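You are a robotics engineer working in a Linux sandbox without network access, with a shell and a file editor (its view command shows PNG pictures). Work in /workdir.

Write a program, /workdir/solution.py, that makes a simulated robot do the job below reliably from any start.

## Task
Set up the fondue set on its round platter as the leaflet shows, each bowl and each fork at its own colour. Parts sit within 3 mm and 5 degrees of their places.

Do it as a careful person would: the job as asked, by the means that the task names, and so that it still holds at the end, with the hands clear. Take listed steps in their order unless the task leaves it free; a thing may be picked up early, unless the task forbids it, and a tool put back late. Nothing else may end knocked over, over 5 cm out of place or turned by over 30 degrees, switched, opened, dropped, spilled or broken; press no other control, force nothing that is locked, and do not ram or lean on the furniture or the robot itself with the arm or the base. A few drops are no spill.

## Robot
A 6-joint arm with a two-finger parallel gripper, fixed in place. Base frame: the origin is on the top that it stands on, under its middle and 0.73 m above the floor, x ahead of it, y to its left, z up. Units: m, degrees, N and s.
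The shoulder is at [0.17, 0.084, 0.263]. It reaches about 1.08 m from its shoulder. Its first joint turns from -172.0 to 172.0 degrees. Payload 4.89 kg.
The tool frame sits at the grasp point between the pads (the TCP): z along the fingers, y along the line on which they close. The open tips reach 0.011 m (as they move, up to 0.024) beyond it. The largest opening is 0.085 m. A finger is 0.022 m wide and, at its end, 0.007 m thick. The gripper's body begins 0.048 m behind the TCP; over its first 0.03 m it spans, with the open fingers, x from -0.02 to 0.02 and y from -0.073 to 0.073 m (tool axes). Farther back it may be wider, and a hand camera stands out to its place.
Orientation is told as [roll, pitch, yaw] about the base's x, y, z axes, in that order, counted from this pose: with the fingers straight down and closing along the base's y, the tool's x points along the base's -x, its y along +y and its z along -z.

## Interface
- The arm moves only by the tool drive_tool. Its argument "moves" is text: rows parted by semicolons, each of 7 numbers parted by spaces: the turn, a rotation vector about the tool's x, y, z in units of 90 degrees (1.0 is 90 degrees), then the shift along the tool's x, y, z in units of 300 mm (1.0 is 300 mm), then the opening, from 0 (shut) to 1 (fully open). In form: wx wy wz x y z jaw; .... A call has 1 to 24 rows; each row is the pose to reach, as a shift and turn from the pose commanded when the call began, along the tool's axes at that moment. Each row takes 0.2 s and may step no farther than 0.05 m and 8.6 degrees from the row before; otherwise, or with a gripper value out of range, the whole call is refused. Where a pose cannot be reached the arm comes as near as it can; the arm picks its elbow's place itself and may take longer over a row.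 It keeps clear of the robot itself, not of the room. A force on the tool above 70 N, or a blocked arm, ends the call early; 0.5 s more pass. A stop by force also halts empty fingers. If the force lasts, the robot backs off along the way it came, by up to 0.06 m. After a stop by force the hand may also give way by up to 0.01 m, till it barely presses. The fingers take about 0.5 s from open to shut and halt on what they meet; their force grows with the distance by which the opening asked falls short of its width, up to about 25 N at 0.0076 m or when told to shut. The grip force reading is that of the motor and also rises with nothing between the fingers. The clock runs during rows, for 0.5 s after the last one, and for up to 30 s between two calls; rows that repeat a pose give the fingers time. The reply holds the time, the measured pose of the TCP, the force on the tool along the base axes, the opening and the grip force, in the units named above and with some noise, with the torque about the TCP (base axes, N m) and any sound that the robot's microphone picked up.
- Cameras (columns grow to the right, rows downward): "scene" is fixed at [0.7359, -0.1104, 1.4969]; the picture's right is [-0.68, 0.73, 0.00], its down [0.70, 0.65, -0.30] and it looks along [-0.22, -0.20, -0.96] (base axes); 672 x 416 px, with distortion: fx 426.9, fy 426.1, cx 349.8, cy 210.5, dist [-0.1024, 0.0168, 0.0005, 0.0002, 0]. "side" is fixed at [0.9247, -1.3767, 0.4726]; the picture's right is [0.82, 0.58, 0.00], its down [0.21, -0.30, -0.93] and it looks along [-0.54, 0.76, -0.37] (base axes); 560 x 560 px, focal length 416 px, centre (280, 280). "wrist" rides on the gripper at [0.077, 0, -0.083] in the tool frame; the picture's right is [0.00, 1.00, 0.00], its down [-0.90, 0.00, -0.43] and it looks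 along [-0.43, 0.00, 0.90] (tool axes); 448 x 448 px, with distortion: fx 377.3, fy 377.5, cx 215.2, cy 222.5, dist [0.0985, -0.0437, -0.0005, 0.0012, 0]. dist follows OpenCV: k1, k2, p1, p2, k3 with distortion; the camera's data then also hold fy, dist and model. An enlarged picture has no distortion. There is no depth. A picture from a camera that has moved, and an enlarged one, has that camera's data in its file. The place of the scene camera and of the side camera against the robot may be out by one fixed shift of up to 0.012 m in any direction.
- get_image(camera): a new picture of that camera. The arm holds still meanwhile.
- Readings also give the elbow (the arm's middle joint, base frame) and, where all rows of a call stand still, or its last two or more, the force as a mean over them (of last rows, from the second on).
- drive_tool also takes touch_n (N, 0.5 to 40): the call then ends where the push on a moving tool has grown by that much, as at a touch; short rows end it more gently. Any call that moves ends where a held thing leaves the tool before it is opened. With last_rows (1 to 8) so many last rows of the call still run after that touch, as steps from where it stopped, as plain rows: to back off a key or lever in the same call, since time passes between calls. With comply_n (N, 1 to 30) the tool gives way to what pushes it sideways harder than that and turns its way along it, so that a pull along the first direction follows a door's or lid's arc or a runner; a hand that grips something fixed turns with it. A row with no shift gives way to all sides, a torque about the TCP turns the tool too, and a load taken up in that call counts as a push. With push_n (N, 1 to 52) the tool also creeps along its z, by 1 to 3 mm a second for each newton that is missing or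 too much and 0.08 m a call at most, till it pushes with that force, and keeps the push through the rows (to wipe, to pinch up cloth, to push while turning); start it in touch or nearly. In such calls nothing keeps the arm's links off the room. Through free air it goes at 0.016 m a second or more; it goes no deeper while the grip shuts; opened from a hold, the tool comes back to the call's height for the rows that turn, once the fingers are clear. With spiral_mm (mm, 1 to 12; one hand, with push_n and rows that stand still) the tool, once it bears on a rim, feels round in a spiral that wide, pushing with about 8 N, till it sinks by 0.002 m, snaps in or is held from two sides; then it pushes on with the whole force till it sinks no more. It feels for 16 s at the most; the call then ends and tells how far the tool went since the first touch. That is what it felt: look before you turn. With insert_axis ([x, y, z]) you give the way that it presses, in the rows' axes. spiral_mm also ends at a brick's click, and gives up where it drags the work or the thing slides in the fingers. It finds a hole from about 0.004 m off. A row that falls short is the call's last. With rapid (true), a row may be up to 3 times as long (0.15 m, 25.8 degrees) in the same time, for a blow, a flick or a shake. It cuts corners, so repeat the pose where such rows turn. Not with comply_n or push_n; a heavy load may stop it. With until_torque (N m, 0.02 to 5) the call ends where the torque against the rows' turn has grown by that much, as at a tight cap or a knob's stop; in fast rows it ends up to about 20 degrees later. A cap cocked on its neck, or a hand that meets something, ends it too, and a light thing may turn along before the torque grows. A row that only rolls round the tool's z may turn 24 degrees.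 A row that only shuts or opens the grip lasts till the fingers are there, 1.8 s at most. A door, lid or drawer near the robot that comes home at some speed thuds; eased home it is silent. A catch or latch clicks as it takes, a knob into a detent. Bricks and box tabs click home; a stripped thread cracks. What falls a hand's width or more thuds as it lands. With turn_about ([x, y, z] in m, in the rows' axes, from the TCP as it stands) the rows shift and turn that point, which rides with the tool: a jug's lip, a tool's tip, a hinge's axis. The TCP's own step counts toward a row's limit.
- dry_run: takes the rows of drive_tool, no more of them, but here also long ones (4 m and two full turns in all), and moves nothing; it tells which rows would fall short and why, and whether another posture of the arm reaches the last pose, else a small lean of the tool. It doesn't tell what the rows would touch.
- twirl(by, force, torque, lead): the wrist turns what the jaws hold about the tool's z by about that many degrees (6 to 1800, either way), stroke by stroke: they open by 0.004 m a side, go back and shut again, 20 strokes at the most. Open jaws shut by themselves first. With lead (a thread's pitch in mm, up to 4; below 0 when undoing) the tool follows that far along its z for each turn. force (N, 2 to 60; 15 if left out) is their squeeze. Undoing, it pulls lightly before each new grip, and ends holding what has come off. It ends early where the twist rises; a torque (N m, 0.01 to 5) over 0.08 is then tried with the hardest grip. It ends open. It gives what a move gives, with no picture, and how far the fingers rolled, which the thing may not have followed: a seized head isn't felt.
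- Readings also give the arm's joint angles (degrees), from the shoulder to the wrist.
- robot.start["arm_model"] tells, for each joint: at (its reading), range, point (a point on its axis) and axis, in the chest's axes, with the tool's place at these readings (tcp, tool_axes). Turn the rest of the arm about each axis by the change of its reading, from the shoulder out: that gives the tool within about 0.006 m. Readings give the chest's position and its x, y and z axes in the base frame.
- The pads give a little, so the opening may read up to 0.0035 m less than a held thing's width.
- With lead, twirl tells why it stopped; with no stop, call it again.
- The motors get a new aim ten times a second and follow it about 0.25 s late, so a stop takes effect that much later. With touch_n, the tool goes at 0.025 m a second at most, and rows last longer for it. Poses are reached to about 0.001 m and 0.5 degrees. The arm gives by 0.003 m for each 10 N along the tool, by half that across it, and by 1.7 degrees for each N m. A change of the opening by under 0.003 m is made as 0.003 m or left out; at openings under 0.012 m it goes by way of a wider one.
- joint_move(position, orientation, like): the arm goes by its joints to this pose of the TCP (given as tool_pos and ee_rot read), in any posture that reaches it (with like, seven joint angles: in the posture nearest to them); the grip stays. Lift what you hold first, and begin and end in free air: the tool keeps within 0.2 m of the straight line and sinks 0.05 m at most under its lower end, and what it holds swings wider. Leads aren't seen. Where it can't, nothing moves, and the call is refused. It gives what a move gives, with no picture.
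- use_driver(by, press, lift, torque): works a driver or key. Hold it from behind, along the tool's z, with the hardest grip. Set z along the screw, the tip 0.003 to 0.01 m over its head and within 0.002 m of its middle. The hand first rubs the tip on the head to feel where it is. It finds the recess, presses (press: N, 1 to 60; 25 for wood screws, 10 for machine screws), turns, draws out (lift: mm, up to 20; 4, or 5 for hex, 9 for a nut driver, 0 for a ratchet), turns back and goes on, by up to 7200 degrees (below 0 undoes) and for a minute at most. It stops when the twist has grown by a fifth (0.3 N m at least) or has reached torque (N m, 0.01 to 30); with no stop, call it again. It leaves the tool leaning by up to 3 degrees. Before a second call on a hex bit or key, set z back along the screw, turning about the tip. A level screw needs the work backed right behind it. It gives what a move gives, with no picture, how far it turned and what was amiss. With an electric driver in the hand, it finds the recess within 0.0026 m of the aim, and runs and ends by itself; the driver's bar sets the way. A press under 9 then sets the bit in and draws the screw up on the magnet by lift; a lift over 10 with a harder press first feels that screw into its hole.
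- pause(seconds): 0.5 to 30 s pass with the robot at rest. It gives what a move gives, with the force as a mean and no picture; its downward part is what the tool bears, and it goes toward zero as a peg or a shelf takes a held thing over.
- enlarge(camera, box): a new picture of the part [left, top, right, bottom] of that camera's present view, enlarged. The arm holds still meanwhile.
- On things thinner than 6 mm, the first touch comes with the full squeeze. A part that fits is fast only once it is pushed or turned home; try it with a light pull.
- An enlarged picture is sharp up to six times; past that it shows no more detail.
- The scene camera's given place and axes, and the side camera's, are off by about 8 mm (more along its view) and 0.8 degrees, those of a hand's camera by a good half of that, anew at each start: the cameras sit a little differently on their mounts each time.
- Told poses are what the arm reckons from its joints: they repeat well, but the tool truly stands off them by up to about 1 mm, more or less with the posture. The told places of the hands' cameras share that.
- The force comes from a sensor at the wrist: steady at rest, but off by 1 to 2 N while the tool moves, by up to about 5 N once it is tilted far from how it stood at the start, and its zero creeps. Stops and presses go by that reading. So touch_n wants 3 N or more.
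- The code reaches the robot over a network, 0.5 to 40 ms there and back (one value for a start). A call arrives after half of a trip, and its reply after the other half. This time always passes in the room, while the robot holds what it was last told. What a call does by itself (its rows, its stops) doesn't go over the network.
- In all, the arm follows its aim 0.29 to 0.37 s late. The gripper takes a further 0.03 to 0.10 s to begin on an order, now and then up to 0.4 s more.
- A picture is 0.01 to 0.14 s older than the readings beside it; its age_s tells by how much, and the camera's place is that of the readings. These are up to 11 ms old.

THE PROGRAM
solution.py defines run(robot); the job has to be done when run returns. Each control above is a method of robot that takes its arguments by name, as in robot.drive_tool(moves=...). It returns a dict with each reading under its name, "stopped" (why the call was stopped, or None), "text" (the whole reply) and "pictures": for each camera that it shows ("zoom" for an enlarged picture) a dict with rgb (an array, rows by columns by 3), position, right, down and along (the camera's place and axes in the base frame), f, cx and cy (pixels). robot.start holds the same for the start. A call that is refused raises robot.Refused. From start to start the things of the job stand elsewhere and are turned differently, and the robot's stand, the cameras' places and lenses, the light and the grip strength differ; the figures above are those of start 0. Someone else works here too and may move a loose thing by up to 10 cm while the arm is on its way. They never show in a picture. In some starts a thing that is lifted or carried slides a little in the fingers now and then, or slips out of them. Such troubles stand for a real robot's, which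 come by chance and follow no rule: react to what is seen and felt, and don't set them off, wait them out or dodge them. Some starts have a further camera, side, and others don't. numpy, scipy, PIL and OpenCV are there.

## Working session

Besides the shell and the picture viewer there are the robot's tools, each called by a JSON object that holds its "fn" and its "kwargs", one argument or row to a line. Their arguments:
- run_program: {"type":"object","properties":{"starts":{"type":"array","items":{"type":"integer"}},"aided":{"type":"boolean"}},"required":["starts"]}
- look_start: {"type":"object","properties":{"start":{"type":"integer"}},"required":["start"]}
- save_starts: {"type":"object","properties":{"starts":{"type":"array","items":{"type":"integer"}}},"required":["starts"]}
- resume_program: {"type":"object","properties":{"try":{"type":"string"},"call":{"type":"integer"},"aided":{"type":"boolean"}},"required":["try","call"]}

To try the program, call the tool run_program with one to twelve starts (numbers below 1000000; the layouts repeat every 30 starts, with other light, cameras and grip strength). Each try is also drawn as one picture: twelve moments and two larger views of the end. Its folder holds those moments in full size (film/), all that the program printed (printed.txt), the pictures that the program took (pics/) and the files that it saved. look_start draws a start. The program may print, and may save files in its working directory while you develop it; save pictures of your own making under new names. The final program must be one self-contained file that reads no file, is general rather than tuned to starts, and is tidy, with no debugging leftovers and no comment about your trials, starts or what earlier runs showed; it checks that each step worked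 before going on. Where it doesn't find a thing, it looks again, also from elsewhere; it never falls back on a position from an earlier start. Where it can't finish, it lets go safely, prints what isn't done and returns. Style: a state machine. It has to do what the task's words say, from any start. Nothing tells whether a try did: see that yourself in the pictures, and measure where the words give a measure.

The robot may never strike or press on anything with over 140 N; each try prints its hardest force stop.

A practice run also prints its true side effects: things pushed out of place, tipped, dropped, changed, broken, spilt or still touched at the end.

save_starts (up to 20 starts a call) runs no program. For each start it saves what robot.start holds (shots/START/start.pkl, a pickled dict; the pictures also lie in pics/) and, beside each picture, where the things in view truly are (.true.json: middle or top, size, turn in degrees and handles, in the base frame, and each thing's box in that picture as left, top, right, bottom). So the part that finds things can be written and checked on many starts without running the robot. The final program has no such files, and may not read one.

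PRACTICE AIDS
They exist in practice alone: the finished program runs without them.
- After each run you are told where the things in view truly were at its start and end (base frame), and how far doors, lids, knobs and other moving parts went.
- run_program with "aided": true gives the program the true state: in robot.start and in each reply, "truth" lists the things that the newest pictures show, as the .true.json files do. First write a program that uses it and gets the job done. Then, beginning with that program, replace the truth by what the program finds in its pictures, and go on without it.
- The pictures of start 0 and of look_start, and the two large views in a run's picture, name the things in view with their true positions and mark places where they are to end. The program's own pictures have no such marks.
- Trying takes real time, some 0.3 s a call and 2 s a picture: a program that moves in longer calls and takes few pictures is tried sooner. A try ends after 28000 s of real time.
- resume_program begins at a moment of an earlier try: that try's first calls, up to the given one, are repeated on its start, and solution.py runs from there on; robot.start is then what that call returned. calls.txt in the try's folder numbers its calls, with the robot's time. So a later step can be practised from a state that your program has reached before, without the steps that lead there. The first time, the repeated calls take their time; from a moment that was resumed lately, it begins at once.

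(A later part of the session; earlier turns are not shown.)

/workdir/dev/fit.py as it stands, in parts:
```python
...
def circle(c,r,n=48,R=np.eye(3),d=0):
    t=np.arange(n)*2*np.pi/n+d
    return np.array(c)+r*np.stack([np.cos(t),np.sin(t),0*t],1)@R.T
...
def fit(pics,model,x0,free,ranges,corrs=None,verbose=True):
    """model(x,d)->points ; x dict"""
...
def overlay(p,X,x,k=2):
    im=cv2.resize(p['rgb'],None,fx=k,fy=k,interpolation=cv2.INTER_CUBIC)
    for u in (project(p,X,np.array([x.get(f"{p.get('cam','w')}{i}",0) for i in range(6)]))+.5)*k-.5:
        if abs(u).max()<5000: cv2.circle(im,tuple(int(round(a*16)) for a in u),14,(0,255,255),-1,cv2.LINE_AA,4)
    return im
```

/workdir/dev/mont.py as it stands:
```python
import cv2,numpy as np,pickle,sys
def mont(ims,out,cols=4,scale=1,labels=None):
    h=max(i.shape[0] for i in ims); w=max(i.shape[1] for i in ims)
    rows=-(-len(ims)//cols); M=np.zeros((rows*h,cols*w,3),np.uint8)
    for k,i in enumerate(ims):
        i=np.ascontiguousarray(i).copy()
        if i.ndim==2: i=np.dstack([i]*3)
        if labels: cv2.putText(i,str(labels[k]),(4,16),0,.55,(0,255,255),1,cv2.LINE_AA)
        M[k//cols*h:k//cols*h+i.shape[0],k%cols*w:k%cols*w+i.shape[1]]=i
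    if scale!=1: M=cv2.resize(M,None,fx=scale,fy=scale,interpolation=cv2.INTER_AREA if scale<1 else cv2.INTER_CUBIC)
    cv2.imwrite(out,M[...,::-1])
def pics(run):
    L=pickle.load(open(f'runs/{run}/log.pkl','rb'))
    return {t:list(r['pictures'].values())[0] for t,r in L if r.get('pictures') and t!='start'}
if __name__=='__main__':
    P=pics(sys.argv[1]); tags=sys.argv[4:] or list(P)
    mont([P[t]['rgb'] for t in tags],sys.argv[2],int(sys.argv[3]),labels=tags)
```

```bash
cd /workdir; python3 dev/mont.py 012_start6 tmp/a.png 4 "iron pot0" "iron pot1" "iron pot3" "fondue pot1" splash0 splash1 splash2 splash3 leaflet leaf0 leaf1 leaf3; python3 dev/mont.py 011_start1 tmp/b.png 4 front "spirit burner0" "spirit burner1" "burner top0" "burner top1" "red sauce0" "red sauce1" hook; python3 dev/mont.py 006_start5 tmp/c.png 4 plat0_0 platz0_0 platz0_1 plat-180_30 platz-180_0 platz-180_1 platz-180_2 plat60_25
```

```text
(no output)
```

View /workdir/tmp/a.png

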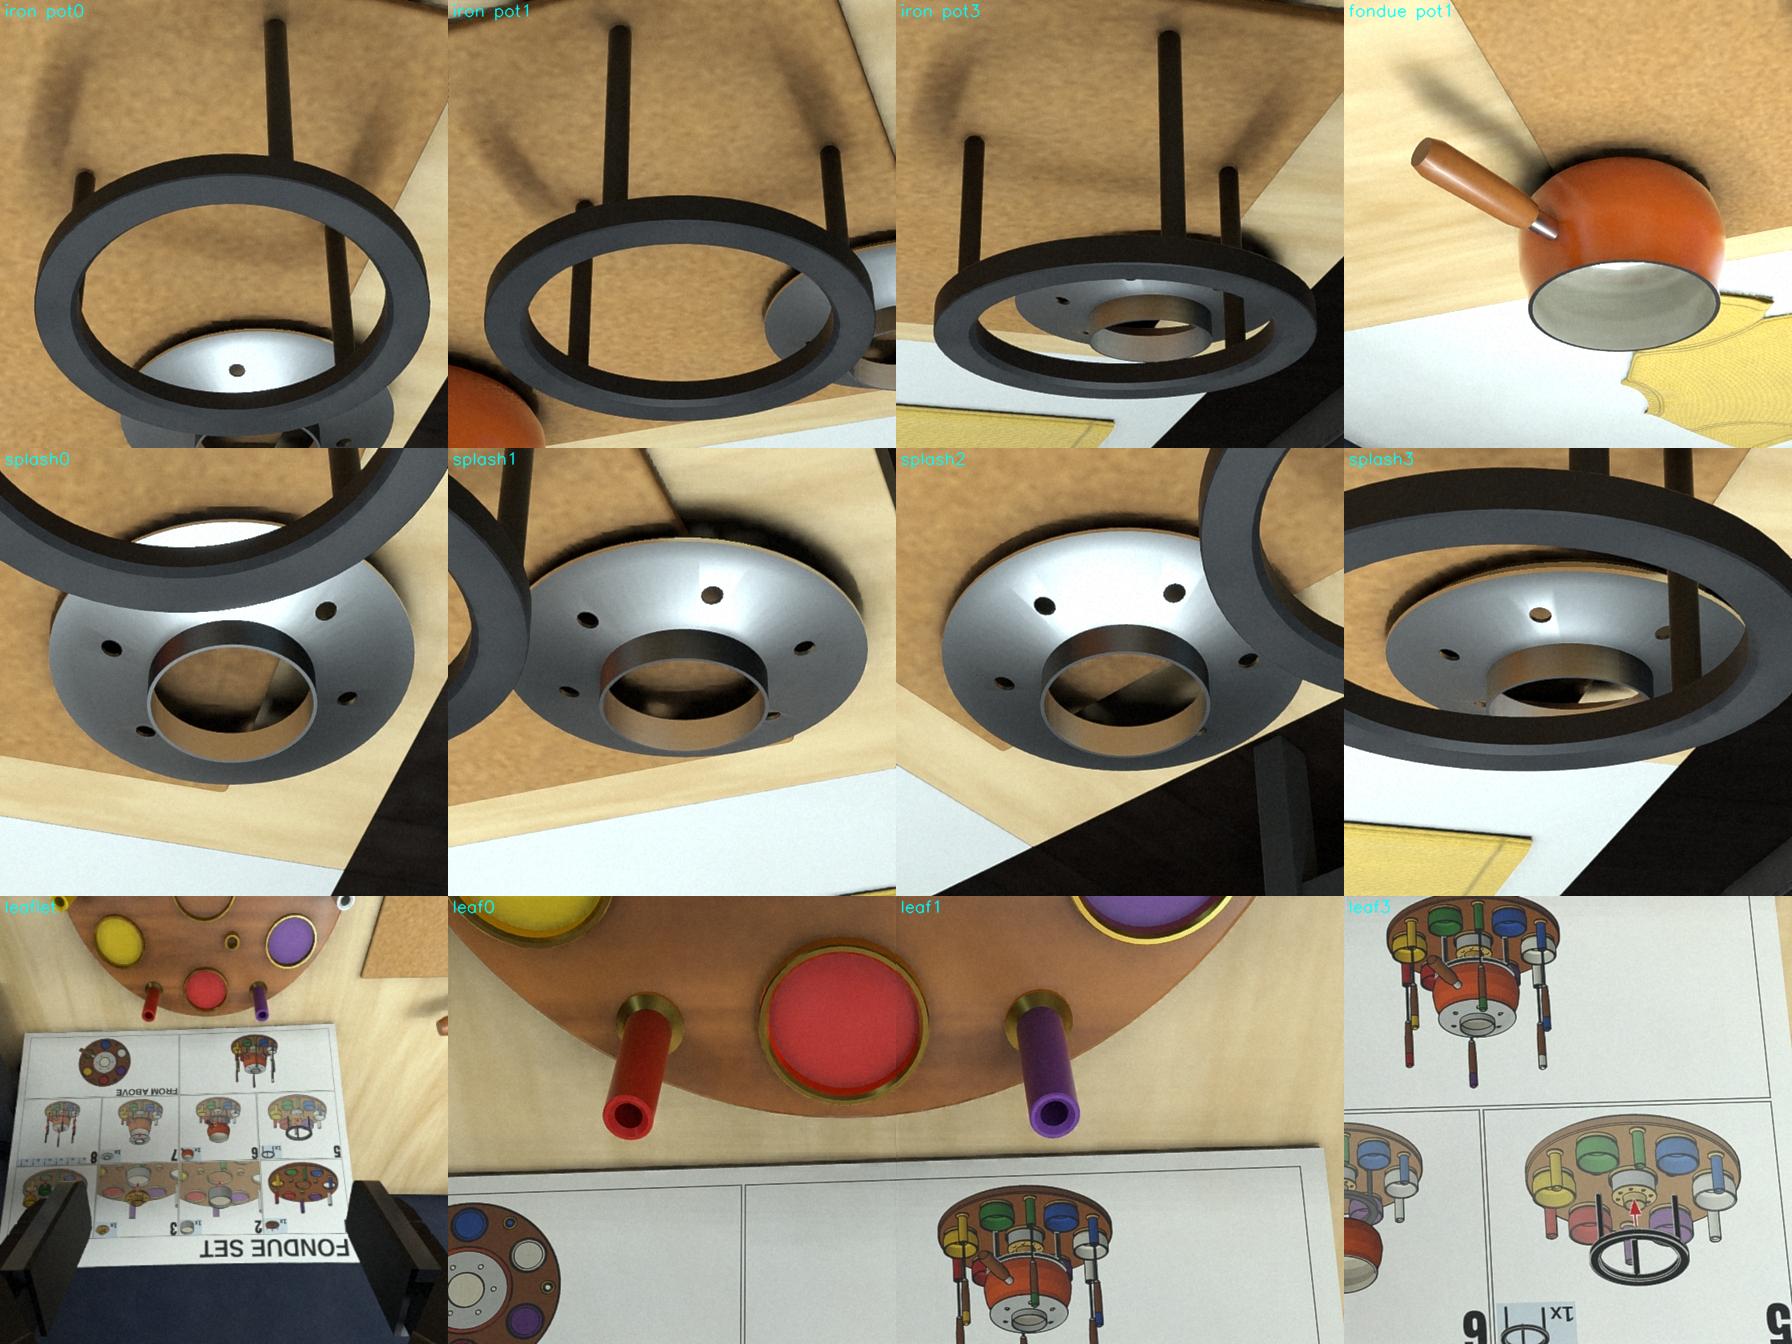

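View /workdir/tmp/b.png

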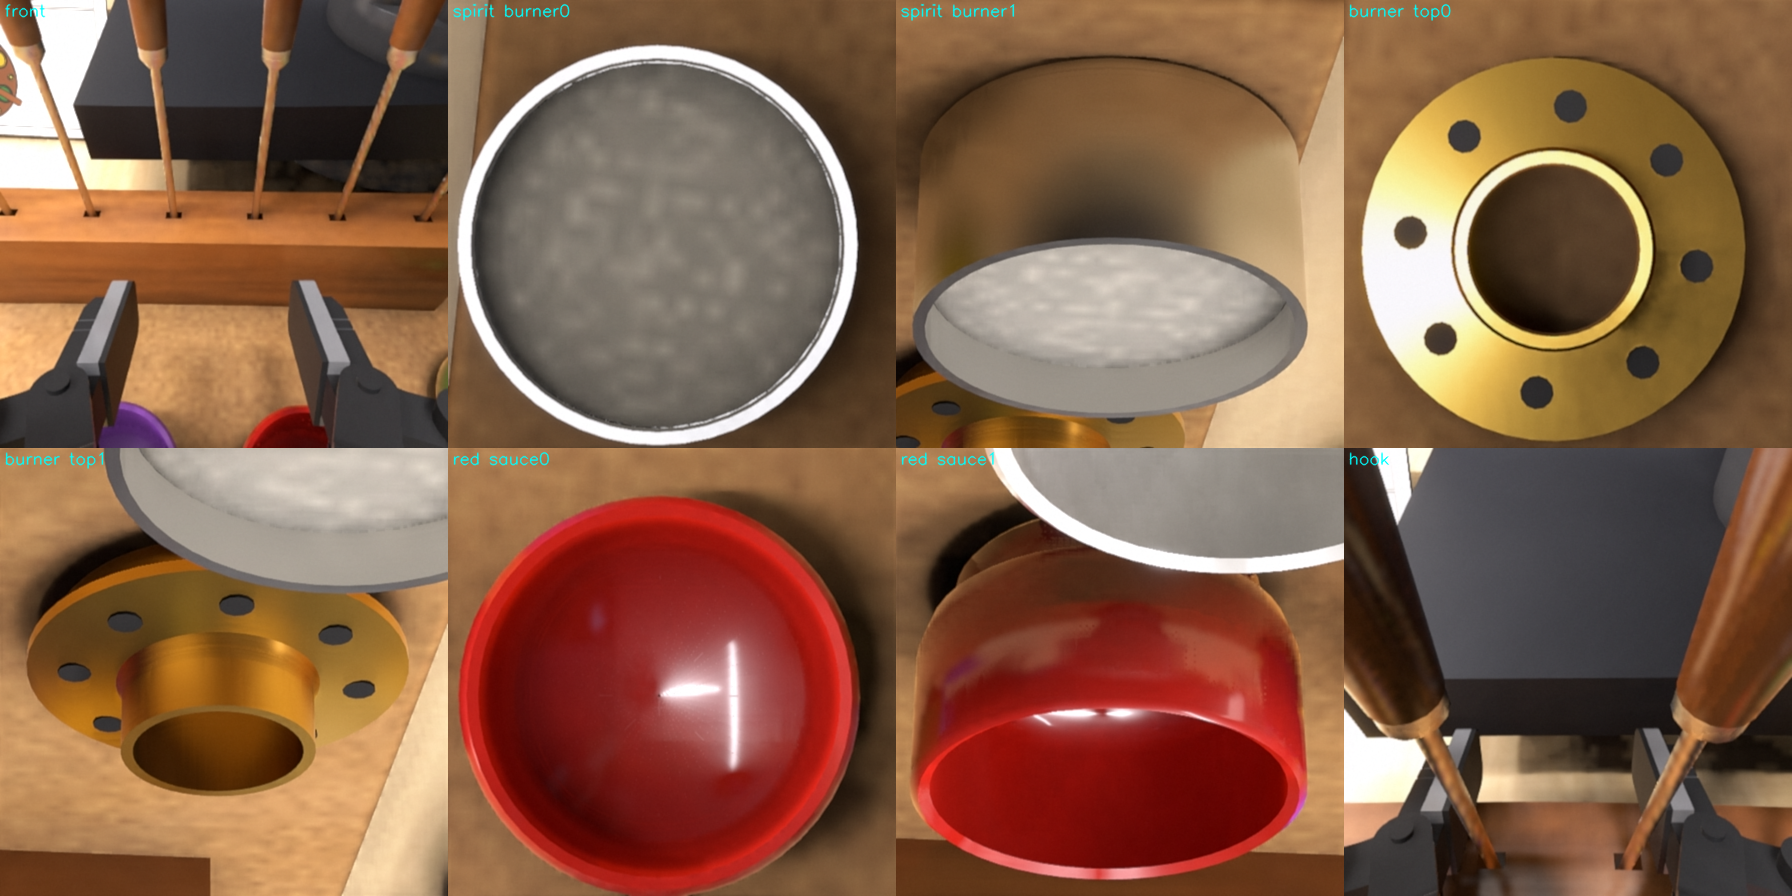

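View /workdir/tmp/c.png

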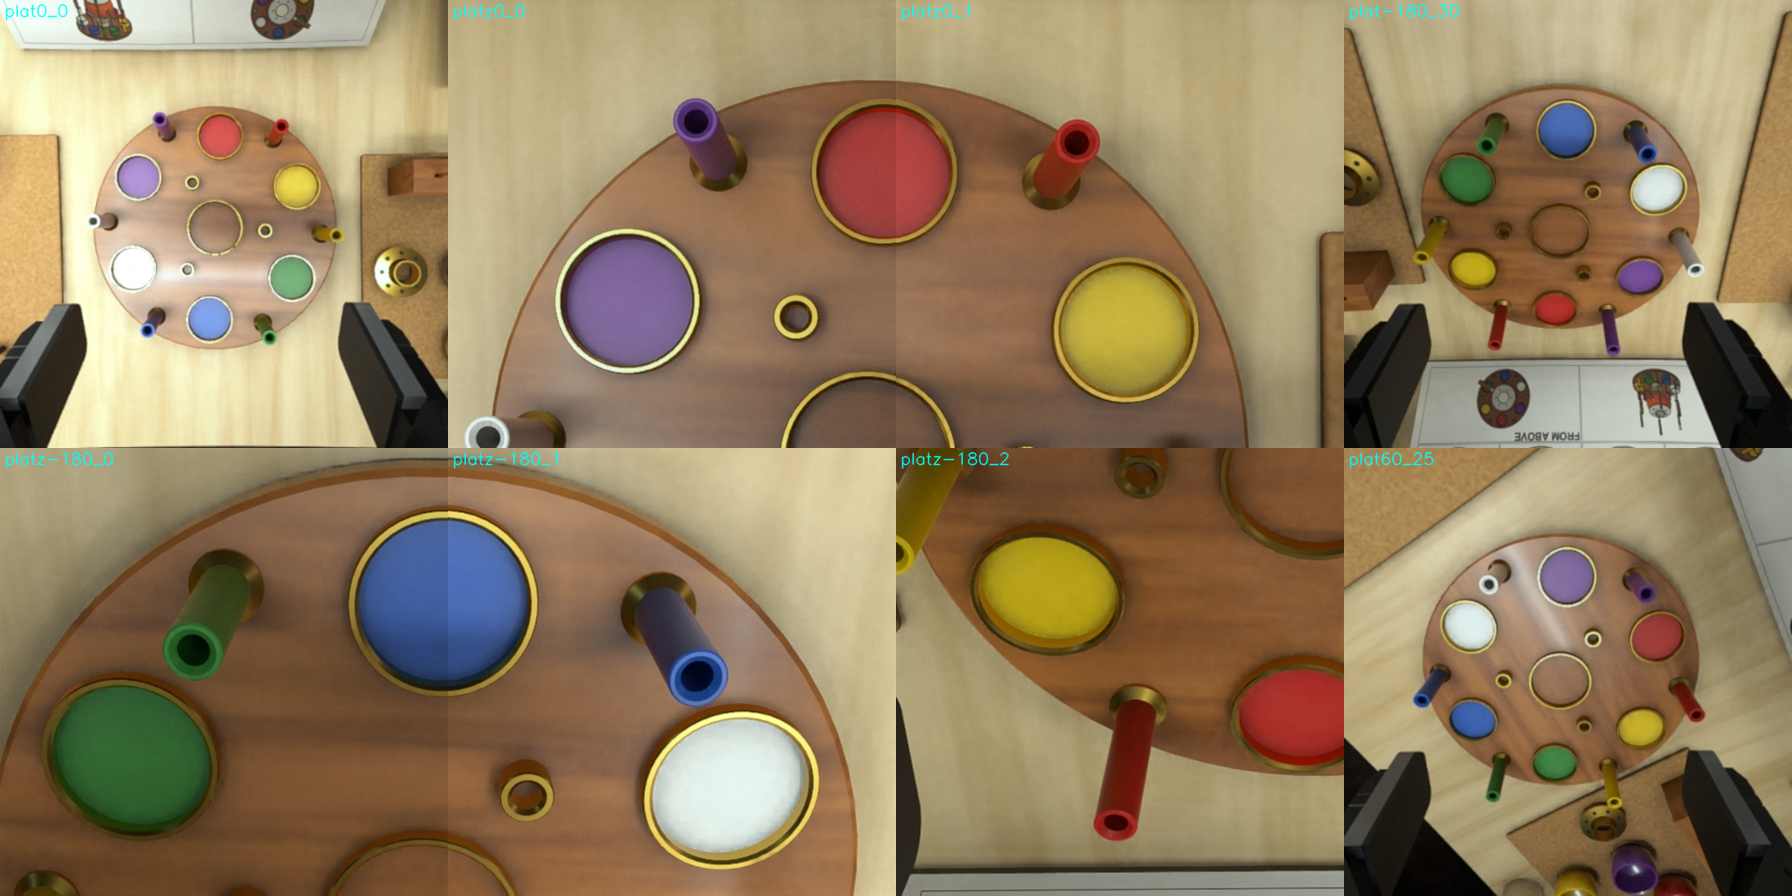

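```bash
cd /workdir; python3 -c "
import pickle,json
s=pickle.load(open('shots/0/start.pkl','rb'))
print(s.keys())
print(json.dumps(s['arm_model'],default=str)[:2500])
print({k:(v if k!='rgb' else v.shape) for k,v in s['pictures']['wrist'].items()})
"; cat runs/012_start6/calls.txt | head -20; ls runs/012_start6 runs/012_start6/film
```

```text
dict_keys(['stopped', 'text', 'time_s', 'tool_pos', 'ee_rot', 'force', 'torque', 'finger_gap', 'gripper_force', 'joint angles', 'elbow', 'chest position', 'chest axes', 'pictures', 'arm_model'])
{"at": [-52.36, 14.72, 0.0, 90.45, 105.15, 89.95, -52.39], "range": [[-170.0, 170.0], [-95.0, 112.0], [0.0, 0.0], [2.0, 164.0], [-66.0, 273.0], [-170.0, 170.0], [-175.0, 175.0]], "point": [[0.06, 0.0, 0.0], [0.1693, 0.0843, 0.0], [0.1693, 0.0843, 0.0], [0.1315, -0.0812, 0.4111], [0.3625, -0.3808, 0.3085], [0.4631, -0.3033, 0.3085], [0.5242, -0.3824, 0.2084]], "axis": [[0.0, 0.0, 1.0], [0.7919, 0.6106, 0.0], [0.0, 0.0, 0.0], [0.7919, 0.6106, 0.0], [-0.7919, -0.6106, 0.0], [-0.6106, 0.7919, 0.0004], [0.0005, 0.0008, -1.0]], "slides": [false, false, false, false, false, false, false], "tcp": [0.5243, -0.3823, 0.0664], "tool_axes": [[-1.0, -0.0004, -0.0005], [-0.0004, 1.0, 0.0008], [0.0005, 0.0008, -1.0]]}
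{'position': array([ 0.4452, -0.3823,  0.4126]), 'right': array([-1.4e-03,  1.0e+00,  8.0e-04]), 'down': array([0.9024, 0.001 , 0.431 ]), 'along': array([ 0.431 ,  0.0013, -0.9024]), 'f': 377.3, 'cx': 215.2, 'cy': 222.5, 'fy': 377.5, 'dist': array([ 0.0985, -0.0437, -0.0005,  0.0012,  0.    ]), 'model': 'radial', 'age_s': 0.031, 'rgb': (448, 448, 3)}
1 2.6 s drive_tool
2 2.6 s enlarge
3 2.7 s enlarge
4 2.7 s enlarge
5 2.8 s enlarge
6 2.8 s enlarge
7 2.9 s enlarge
8 5.3 s drive_tool
9 7.0 s drive_tool
10 8.6 s drive_tool
11 10.1 s drive_tool
12 12.0 s drive_tool
13 13.8 s drive_tool
14 15.9 s drive_tool
15 17.9 s drive_tool
16 18.8 s drive_tool
17 20.0 s drive_tool
18 22.5 s drive_tool
19 25.9 s drive_tool
20 25.9 s enlarge
runs/012_start6:
calls.txt
film
film.png
log.pkl
pics
printed.txt
solution.py

runs/012_start6/film:
00_0s.png
01_5s.png
02_12s.png
03_12s.png
04_18s.png
05_26s.png
06_31s.png
07_36s.png
08_42s.png
09_42s.png
10_50s.png
11_50s.png
```

```bash
cd /workdir
cat > dev/m_plat.py <<'E'
import sys; sys.path.insert(0,'dev')
from fit import *; from mont import *
P=pics('006_start5')
def at(x,r,a,z): a=np.radians(a)+x['yaw']; return [x['x']+r*np.cos(a),x['y']+r*np.sin(a),z]
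def tubes(x,d,p=None): return np.vstack([circle(at(x,x['Rt'],60*k,x['zt']),x[r],24,d=d) for k in range(6) for r in ('rti','rto')])
def half(c,r,n,d,p,near):
    v=np.array(p['position'])-c; a=np.arctan2(v[1],v[0])+(0 if near else np.pi)
    t=a+np.linspace(-1.3,1.3,n)+d
    return np.array(c)+r*np.stack([np.cos(t),np.sin(t),0*t],1)
def model(x,d,p=None):
    L=[tubes(x,d)]
    for k in range(6):
        c=at(x,x['Rs'],30+60*k,x['zs'])
        L+=[half(c,x['rsi'],20,d,p,1),half(c,x['rso'],20,d,p,0),half(at(x,x['Rs'],30+60*k,x['zf']),x['rsi'],20,d,p,0)]
    for k in range(3): L+=[circle(at(x,x['Rk'],120*k,x['zk']),x[r],16,d=d) for r in ('rki','rko')]
    L+=[circle(at(x,0,0,x['zc']),x[r],48,d=d) for r in ('rci','rco')]
    L+=[half(at(x,0,0,x['zp']),x['rp'],60,d,p,0)]
    return np.vstack(L)
x=pickle.load(open('tmp/plat.pkl','rb')); print({k:round(v*1000,2) for k,v in x.items()})
W=[f'w{i}' for i in range(6)]
full=[p for t,p in P.items() if 'z' not in t]
x.update(x=.301,y=-.483)
x=fit(full,tubes,x,['x','y','yaw','Rt']+W,[2,2,1.5,1])
x=fit(list(P.values()),tubes,x,['x','y','yaw','Rt','rti','rto']+W,[1,1,.7,.7])
x.update(zs=.027,zf=.022,zk=.032,zc=.027,Rs=.108)
x=fit(list(P.values()),model,x,[k for k in x if k not in('zt',)],[1.5,1.5,1,1,.7,.7])
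pickle.dump(x,open('tmp/plat2.pkl','wb'))
mont([overlay(P[t],model(x,0,P[t]),x) for t in ('platz-180_1','platz-180_2')],'tmp/a.png',2)
E
python3 dev/m_plat.py
```

```text
{'x': np.float64(302.64), 'y': np.float64(-482.95), 'yaw': np.float64(1510.5), 'Rt': np.float64(126.4), 'zt': 82.0, 'rti': np.float64(3.84), 'rto': np.float64(7.4), 'Rs': np.float64(108.58), 'zs': np.float64(22.87), 'rsi': np.float64(24.3), 'rso': np.float64(26.88), 'Rk': np.float64(60.1), 'zk': np.float64(27.71), 'rki': np.float64(5.93), 'rko': np.float64(8.41), 'zc': np.float64(24.36), 'rci': np.float64(31.2), 'rco': np.float64(33.62), 'zp': np.float64(19.75), 'rp': np.float64(145.8), 'w0': np.float64(1.18), 'w1': np.float64(-3.52), 'w2': np.float64(-11.81), 'w3': np.float64(4.29), 'w4': np.float64(-2.91), 'w5': np.float64(3.03)}
med res px 0.33 2303 {'x': 302.61, 'y': -482.98, 'yaw': 1509.86, 'Rt': 126.9, 'w0': 0.97, 'w1': -3.52, 'w2': -13.42, 'w3': 4.56, 'w4': -2.35, 'w5': 3.59}
med res px 0.37 2819 {'x': 302.62, 'y': -482.99, 'yaw': 1511.24, 'Rt': 127.05, 'rti': 3.84, 'rto': 7.45, 'w0': 0.96, 'w1': -3.87, 'w2': -13.64, 'w3': 3.55, 'w4': -2.37, 'w5': 2.24}
med res px 0.36 9081 {'x': 302.65, 'y': -482.97, 'yaw': 1510.25, 'Rt': 126.39, 'rti': 3.83, 'rto': 7.41, 'Rs': 108.38, 'zs': 27.91, 'rsi': 24.97, 'rso': 25.65, 'Rk': 59.25, 'zk': 33.43, 'rki': 5.72, 'rko': 8.26, 'zc': 29.91, 'rci': 30.68, 'rco': 33.04, 'zp': 18.96, 'rp': 146.25, 'w0': 1.04, 'w1': -3.62, 'w2': -11.78, 'w3': 4.0, 'w4': -2.59, 'w5': 3.25, 'zf': 21.49}
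```

View /workdir/tmp/a.png

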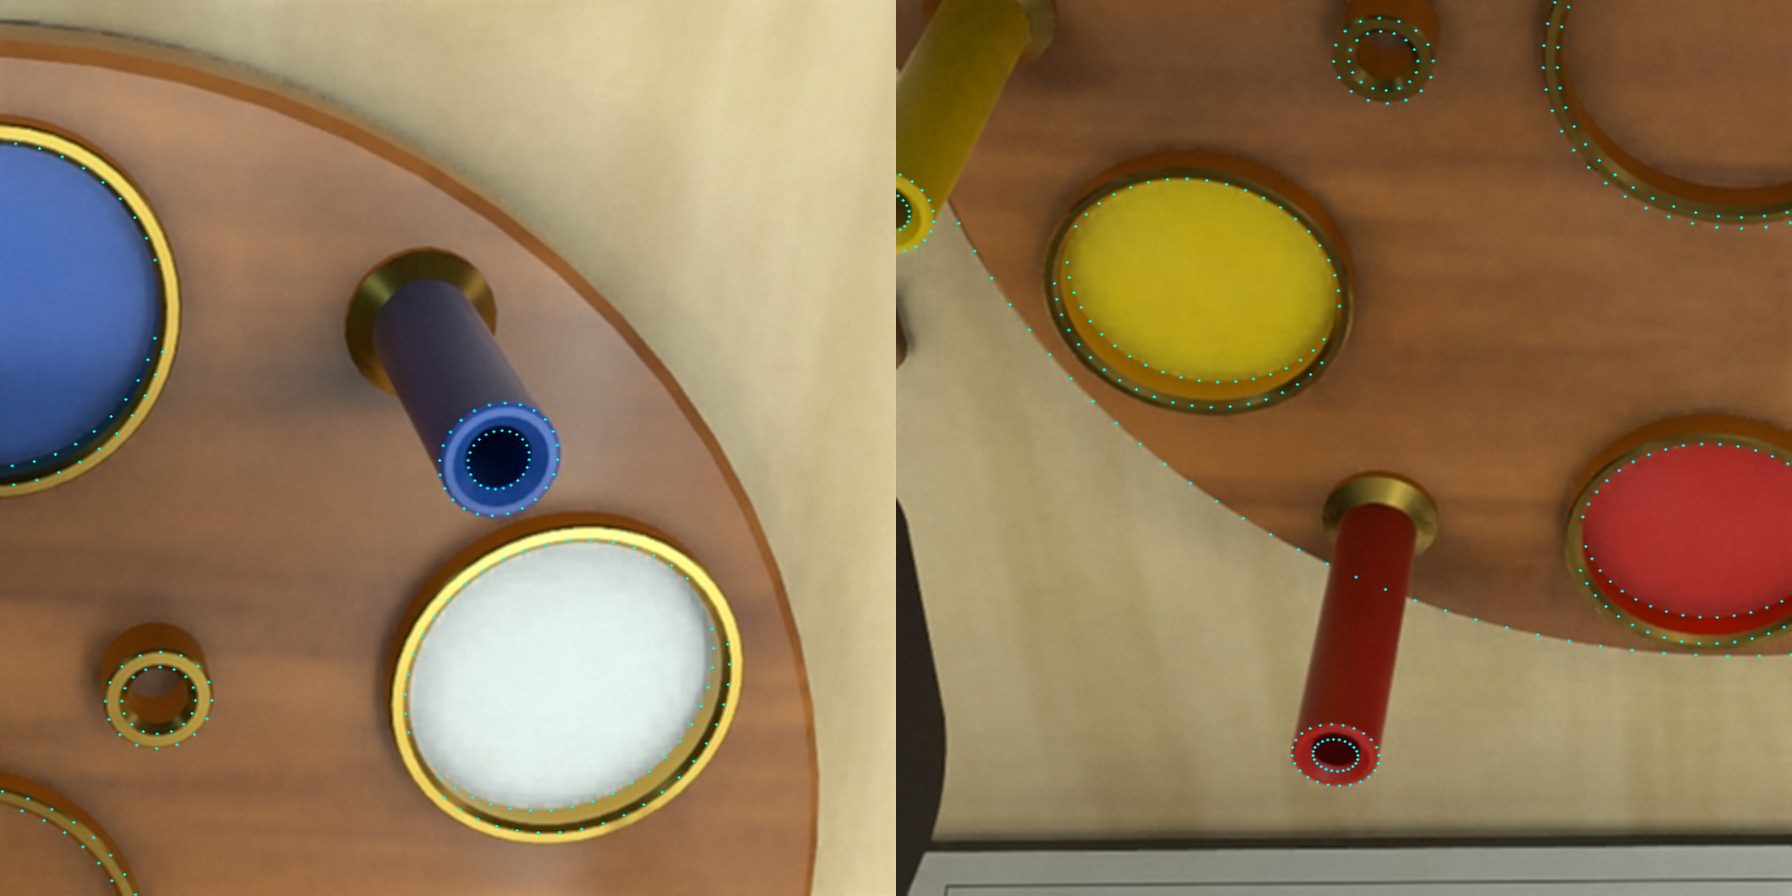

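```bash
cd /workdir; python3 -c "
import pickle,json,numpy as np
for s in range(30):
    S=pickle.load(open(f'shots/{s}/start.pkl','rb'))
    T={}
    import glob
    for f in glob.glob(f'shots/{s}/pics/*.true.json'):
        j=json.load(open(f)); 
        for t in (j if isinstance(j,list) else j.get('things',[])): T[t['name']]=t
    def c(n): 
        L=[t for k,t in T.items() if k.startswith(n)]
        return L[0] if L else None
    p=c('fondue platter'); g=c('white fondue')
    tl=[(k[:8],t.get('tilt')) for k,t in T.items() if t.get('tilt',0)>1]
    off=[k[:8] for k,t in T.items() if ('bowl' in k or 'burner' in k) and t['centre'][0]>g['centre'][0]+0.21]
    print(s,S['chest position'],S['tool_pos'],p and p['centre'][:2],g['centre'][:2],tl,off)
"; head -c 900 shots/0/pics/000_scene.true.json
```

```text
0 [-0.0024, 0.0003, 0.2631] [0.5221, -0.3816, 0.3297] [0.288, -0.479] [0.247, -0.13] [('fondue p', 8), ('splash r', 7)] ['yellow s', 'blue sau']
1 [-0.0002, -0.0001, 0.2631] [0.479, 0.1853, 0.353] [0.266, -0.47] [0.192, -0.127] [('iron pot', 5)] ['blue sau']
2 [-0.0001, 0.0, 0.2631] [0.4788, 0.1833, 0.3532] [0.254, -0.482] [0.2, -0.13] [] ['yellow s']
3 [-0.0024, 0.0003, 0.263] [0.6127, 0.2462, 0.3453] [0.32, -0.47] [0.236, -0.125] [('iron pot', 5)] ['blue sau', 'white sa']
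4 [-0.0025, 0.0003, 0.2631] [0.551, -0.3387, 0.2758] [0.298, -0.475] [0.247, -0.13] [('iron pot', 5)] []
5 [-0.0026, 0.0004, 0.2632] [0.6131, 0.2438, 0.345] [0.301, -0.483] [0.247, -0.13] [('iron pot', 5)] ['spirit b', 'blue sau', 'white sa']
6 [-0.0001, 0.0001, 0.2629] [0.4824, -0.2279, 0.274] [0.249, -0.467] [0.2, -0.13] [('yellow s', 12)] ['yellow s', 'white sa']
7 [0.0, 0.0001, 0.2628] [0.3709, -0.4196, 0.2649] [0.268, -0.474] [0.2, -0.13] [] ['spirit b']
8 [0.0001, 0.0, 0.263] [0.6055, -0.0809, 0.3055] [0.248, -0.483] [0.2, -0.13] [] ['burner t']
9 [-0.0025, 0.0003, 0.2632] [0.4805, -0.4324, 0.3356] [0.308, -0.43] [0.247, -0.08] [] ['blue sau', 'white sa']
10 [-0.0026, 0.0004, 0.263] [0.5508, -0.3394, 0.2843] [0.307, -0.483] [0.247, -0.13] [('blue sau', 18)] ['burner t', 'blue sau']
11 [-0.0023, 0.0001, 0.263] [0.457, -0.4578, 0.2739] [0.321, -0.473] [0.247, -0.13] [] ['yellow s']
12 [-0.0, -0.0001, 0.263] [0.4763, 0.2, 0.3528] [0.268, -0.473] [0.2, -0.13] [('iron pot', 5), ('splash r', 8)] ['spirit b', 'blue sau']
13 [-0.0024, 0.0002, 0.2631] [0.6327, -0.105, 0.2816] [0.299, -0.477] [0.247, -0.13] [('iron pot', 5)] ['burner t']
14 [-0.0001, 0.0003, 0.263] [0.5198, -0.1336, 0.3053] [0.312, -0.49] [0.25, -0.13] [] ['spirit b', 'yellow s']
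15 [-0.0024, 0.0004, 0.263] [0.5359, -0.3623, 0.3281] [0.288, -0.479] [0.239, -0.132] [] ['white sa']
16 [-0.0024, 0.0003, 0.2632] [0.5201, -0.3849, 0.3263] [0.301, -0.478] [0.247, -0.13] [] ['burner t']
17 [-0.0001, 0.0004, 0.2629] [0.4847, -0.3112, 0.2678] [0.313, -0.435] [0.25, -0.08] [('fondue p', 10)] ['spirit b', 'blue sau']
18 [-0.0024, 0.0003, 0.263] [0.6245, -0.077, 0.3304] [0.288, -0.479] [0.247, -0.13] [] ['spirit b', 'white sa']
19 [-0.0026, 0.0004, 0.2632] [0.4338, -0.4797, 0.2927] [0.298, -0.476] [0.247, -0.13] [('splash r', 7), ('blue sau', 16)] ['spirit b', 'blue sau']
20 [0.0002, -0.0001, 0.2628] [0.4781, 0.1893, 0.3532] [0.247, -0.478] [0.2, -0.13] [('iron pot', 5), ('splash r', 6)] ['spirit b', 'blue sau']
21 [-0.0026, 0.0001, 0.2634] [0.5471, -0.1219, 0.2979] [0.294, -0.48] [0.247, -0.13] [('iron pot', 5)] ['spirit b', 'white sa']
22 [-0.0024, 0.0001, 0.263] [0.6149, 0.2316, 0.345] [0.289, -0.471] [0.247, -0.13] [('iron pot', 5)] ['white sa']
23 [-0.0025, 0.0003, 0.263] [0.609, 0.2599, 0.3458] [0.321, -0.468] [0.247, -0.13] [('iron pot', 5)] ['spirit b', 'white sa']
24 [-0.0002, -0.0, 0.263] [0.4028, -0.3374, 0.2698] [0.254, -0.473] [0.2, -0.13] [] ['white sa']
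25 [-0.0024, 0.0002, 0.2632] [0.6146, 0.2361, 0.3451] [0.299, -0.478] [0.247, -0.13] [('fondue p', 6)] ['blue sau']
26 [0.0, 0.0001, 0.2629] [0.3611, -0.5147, 0.2238] [0.294, -0.476] [0.25, -0.13] [] ['spirit b', 'burner t', 'blue sau']
27 [-0.0025, 0.0004, 0.2631] [0.5472, -0.1306, 0.3301] [0.296, -0.435] [0.247, -0.08] [('fondue p', 6)] ['yellow s', 'white sa']
28 [-0.0025, 0.0002, 0.2629] [0.6118, 0.2492, 0.3453] [0.294, -0.481] [0.247, -0.13] [] ['white sa']
29 [-0.0002, 0.0003, 0.263] [0.5059, -0.3426, 0.2647] [0.29, -0.48] [0.25, -0.13] [] ['blue sau', 'white sa']
{"time_s": 0.0, "things": [{"name": "fondue platter", "centre": [0.288, -0.479, 0.041], "size": [0.29, 0.29, 0.082], "yaw": 90.0, "tilt": 0, "foot_top_z": [0.0, 0.082], "box": [321, 145, 395, 220]}, {"name": "spirit burner", "centre": [0.443, -0.263, 0.023], "size": [0.058, 0.058, 0.03], "yaw": 90.0, "tilt": 0, "foot_top_z": [0.008, 0.038], "box": [364, 241, 381, 259]}, {"name": "burner top", "centre": [0.355, -0.263, 0.02], "size": [0.06, 0.06, 0.023], "yaw": 90.0, "tilt": 0, "foot_top_z": [0.008, 0.031], "box": [380, 224, 397, 241]}, {"name": "iron pot stand", "centre": [0.417, -0.749, 0.052], "size": [0.132, 0.132, 0.088], "yaw": 99.0, "tilt": 0, "foot_top_z": [0.008, 0.096], "box": [258, 135, 295, 170]}, {"name": "fondue pot", "centre": [0.181, -0.881, 0.049], "size": [0.24, 0.14, 0.085], "yaw": -97.0, "tilt": 8, "foot_top_z": [-0.005, 0.102], "box": [277, 72, 324, 122]}, {"name": "s
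```

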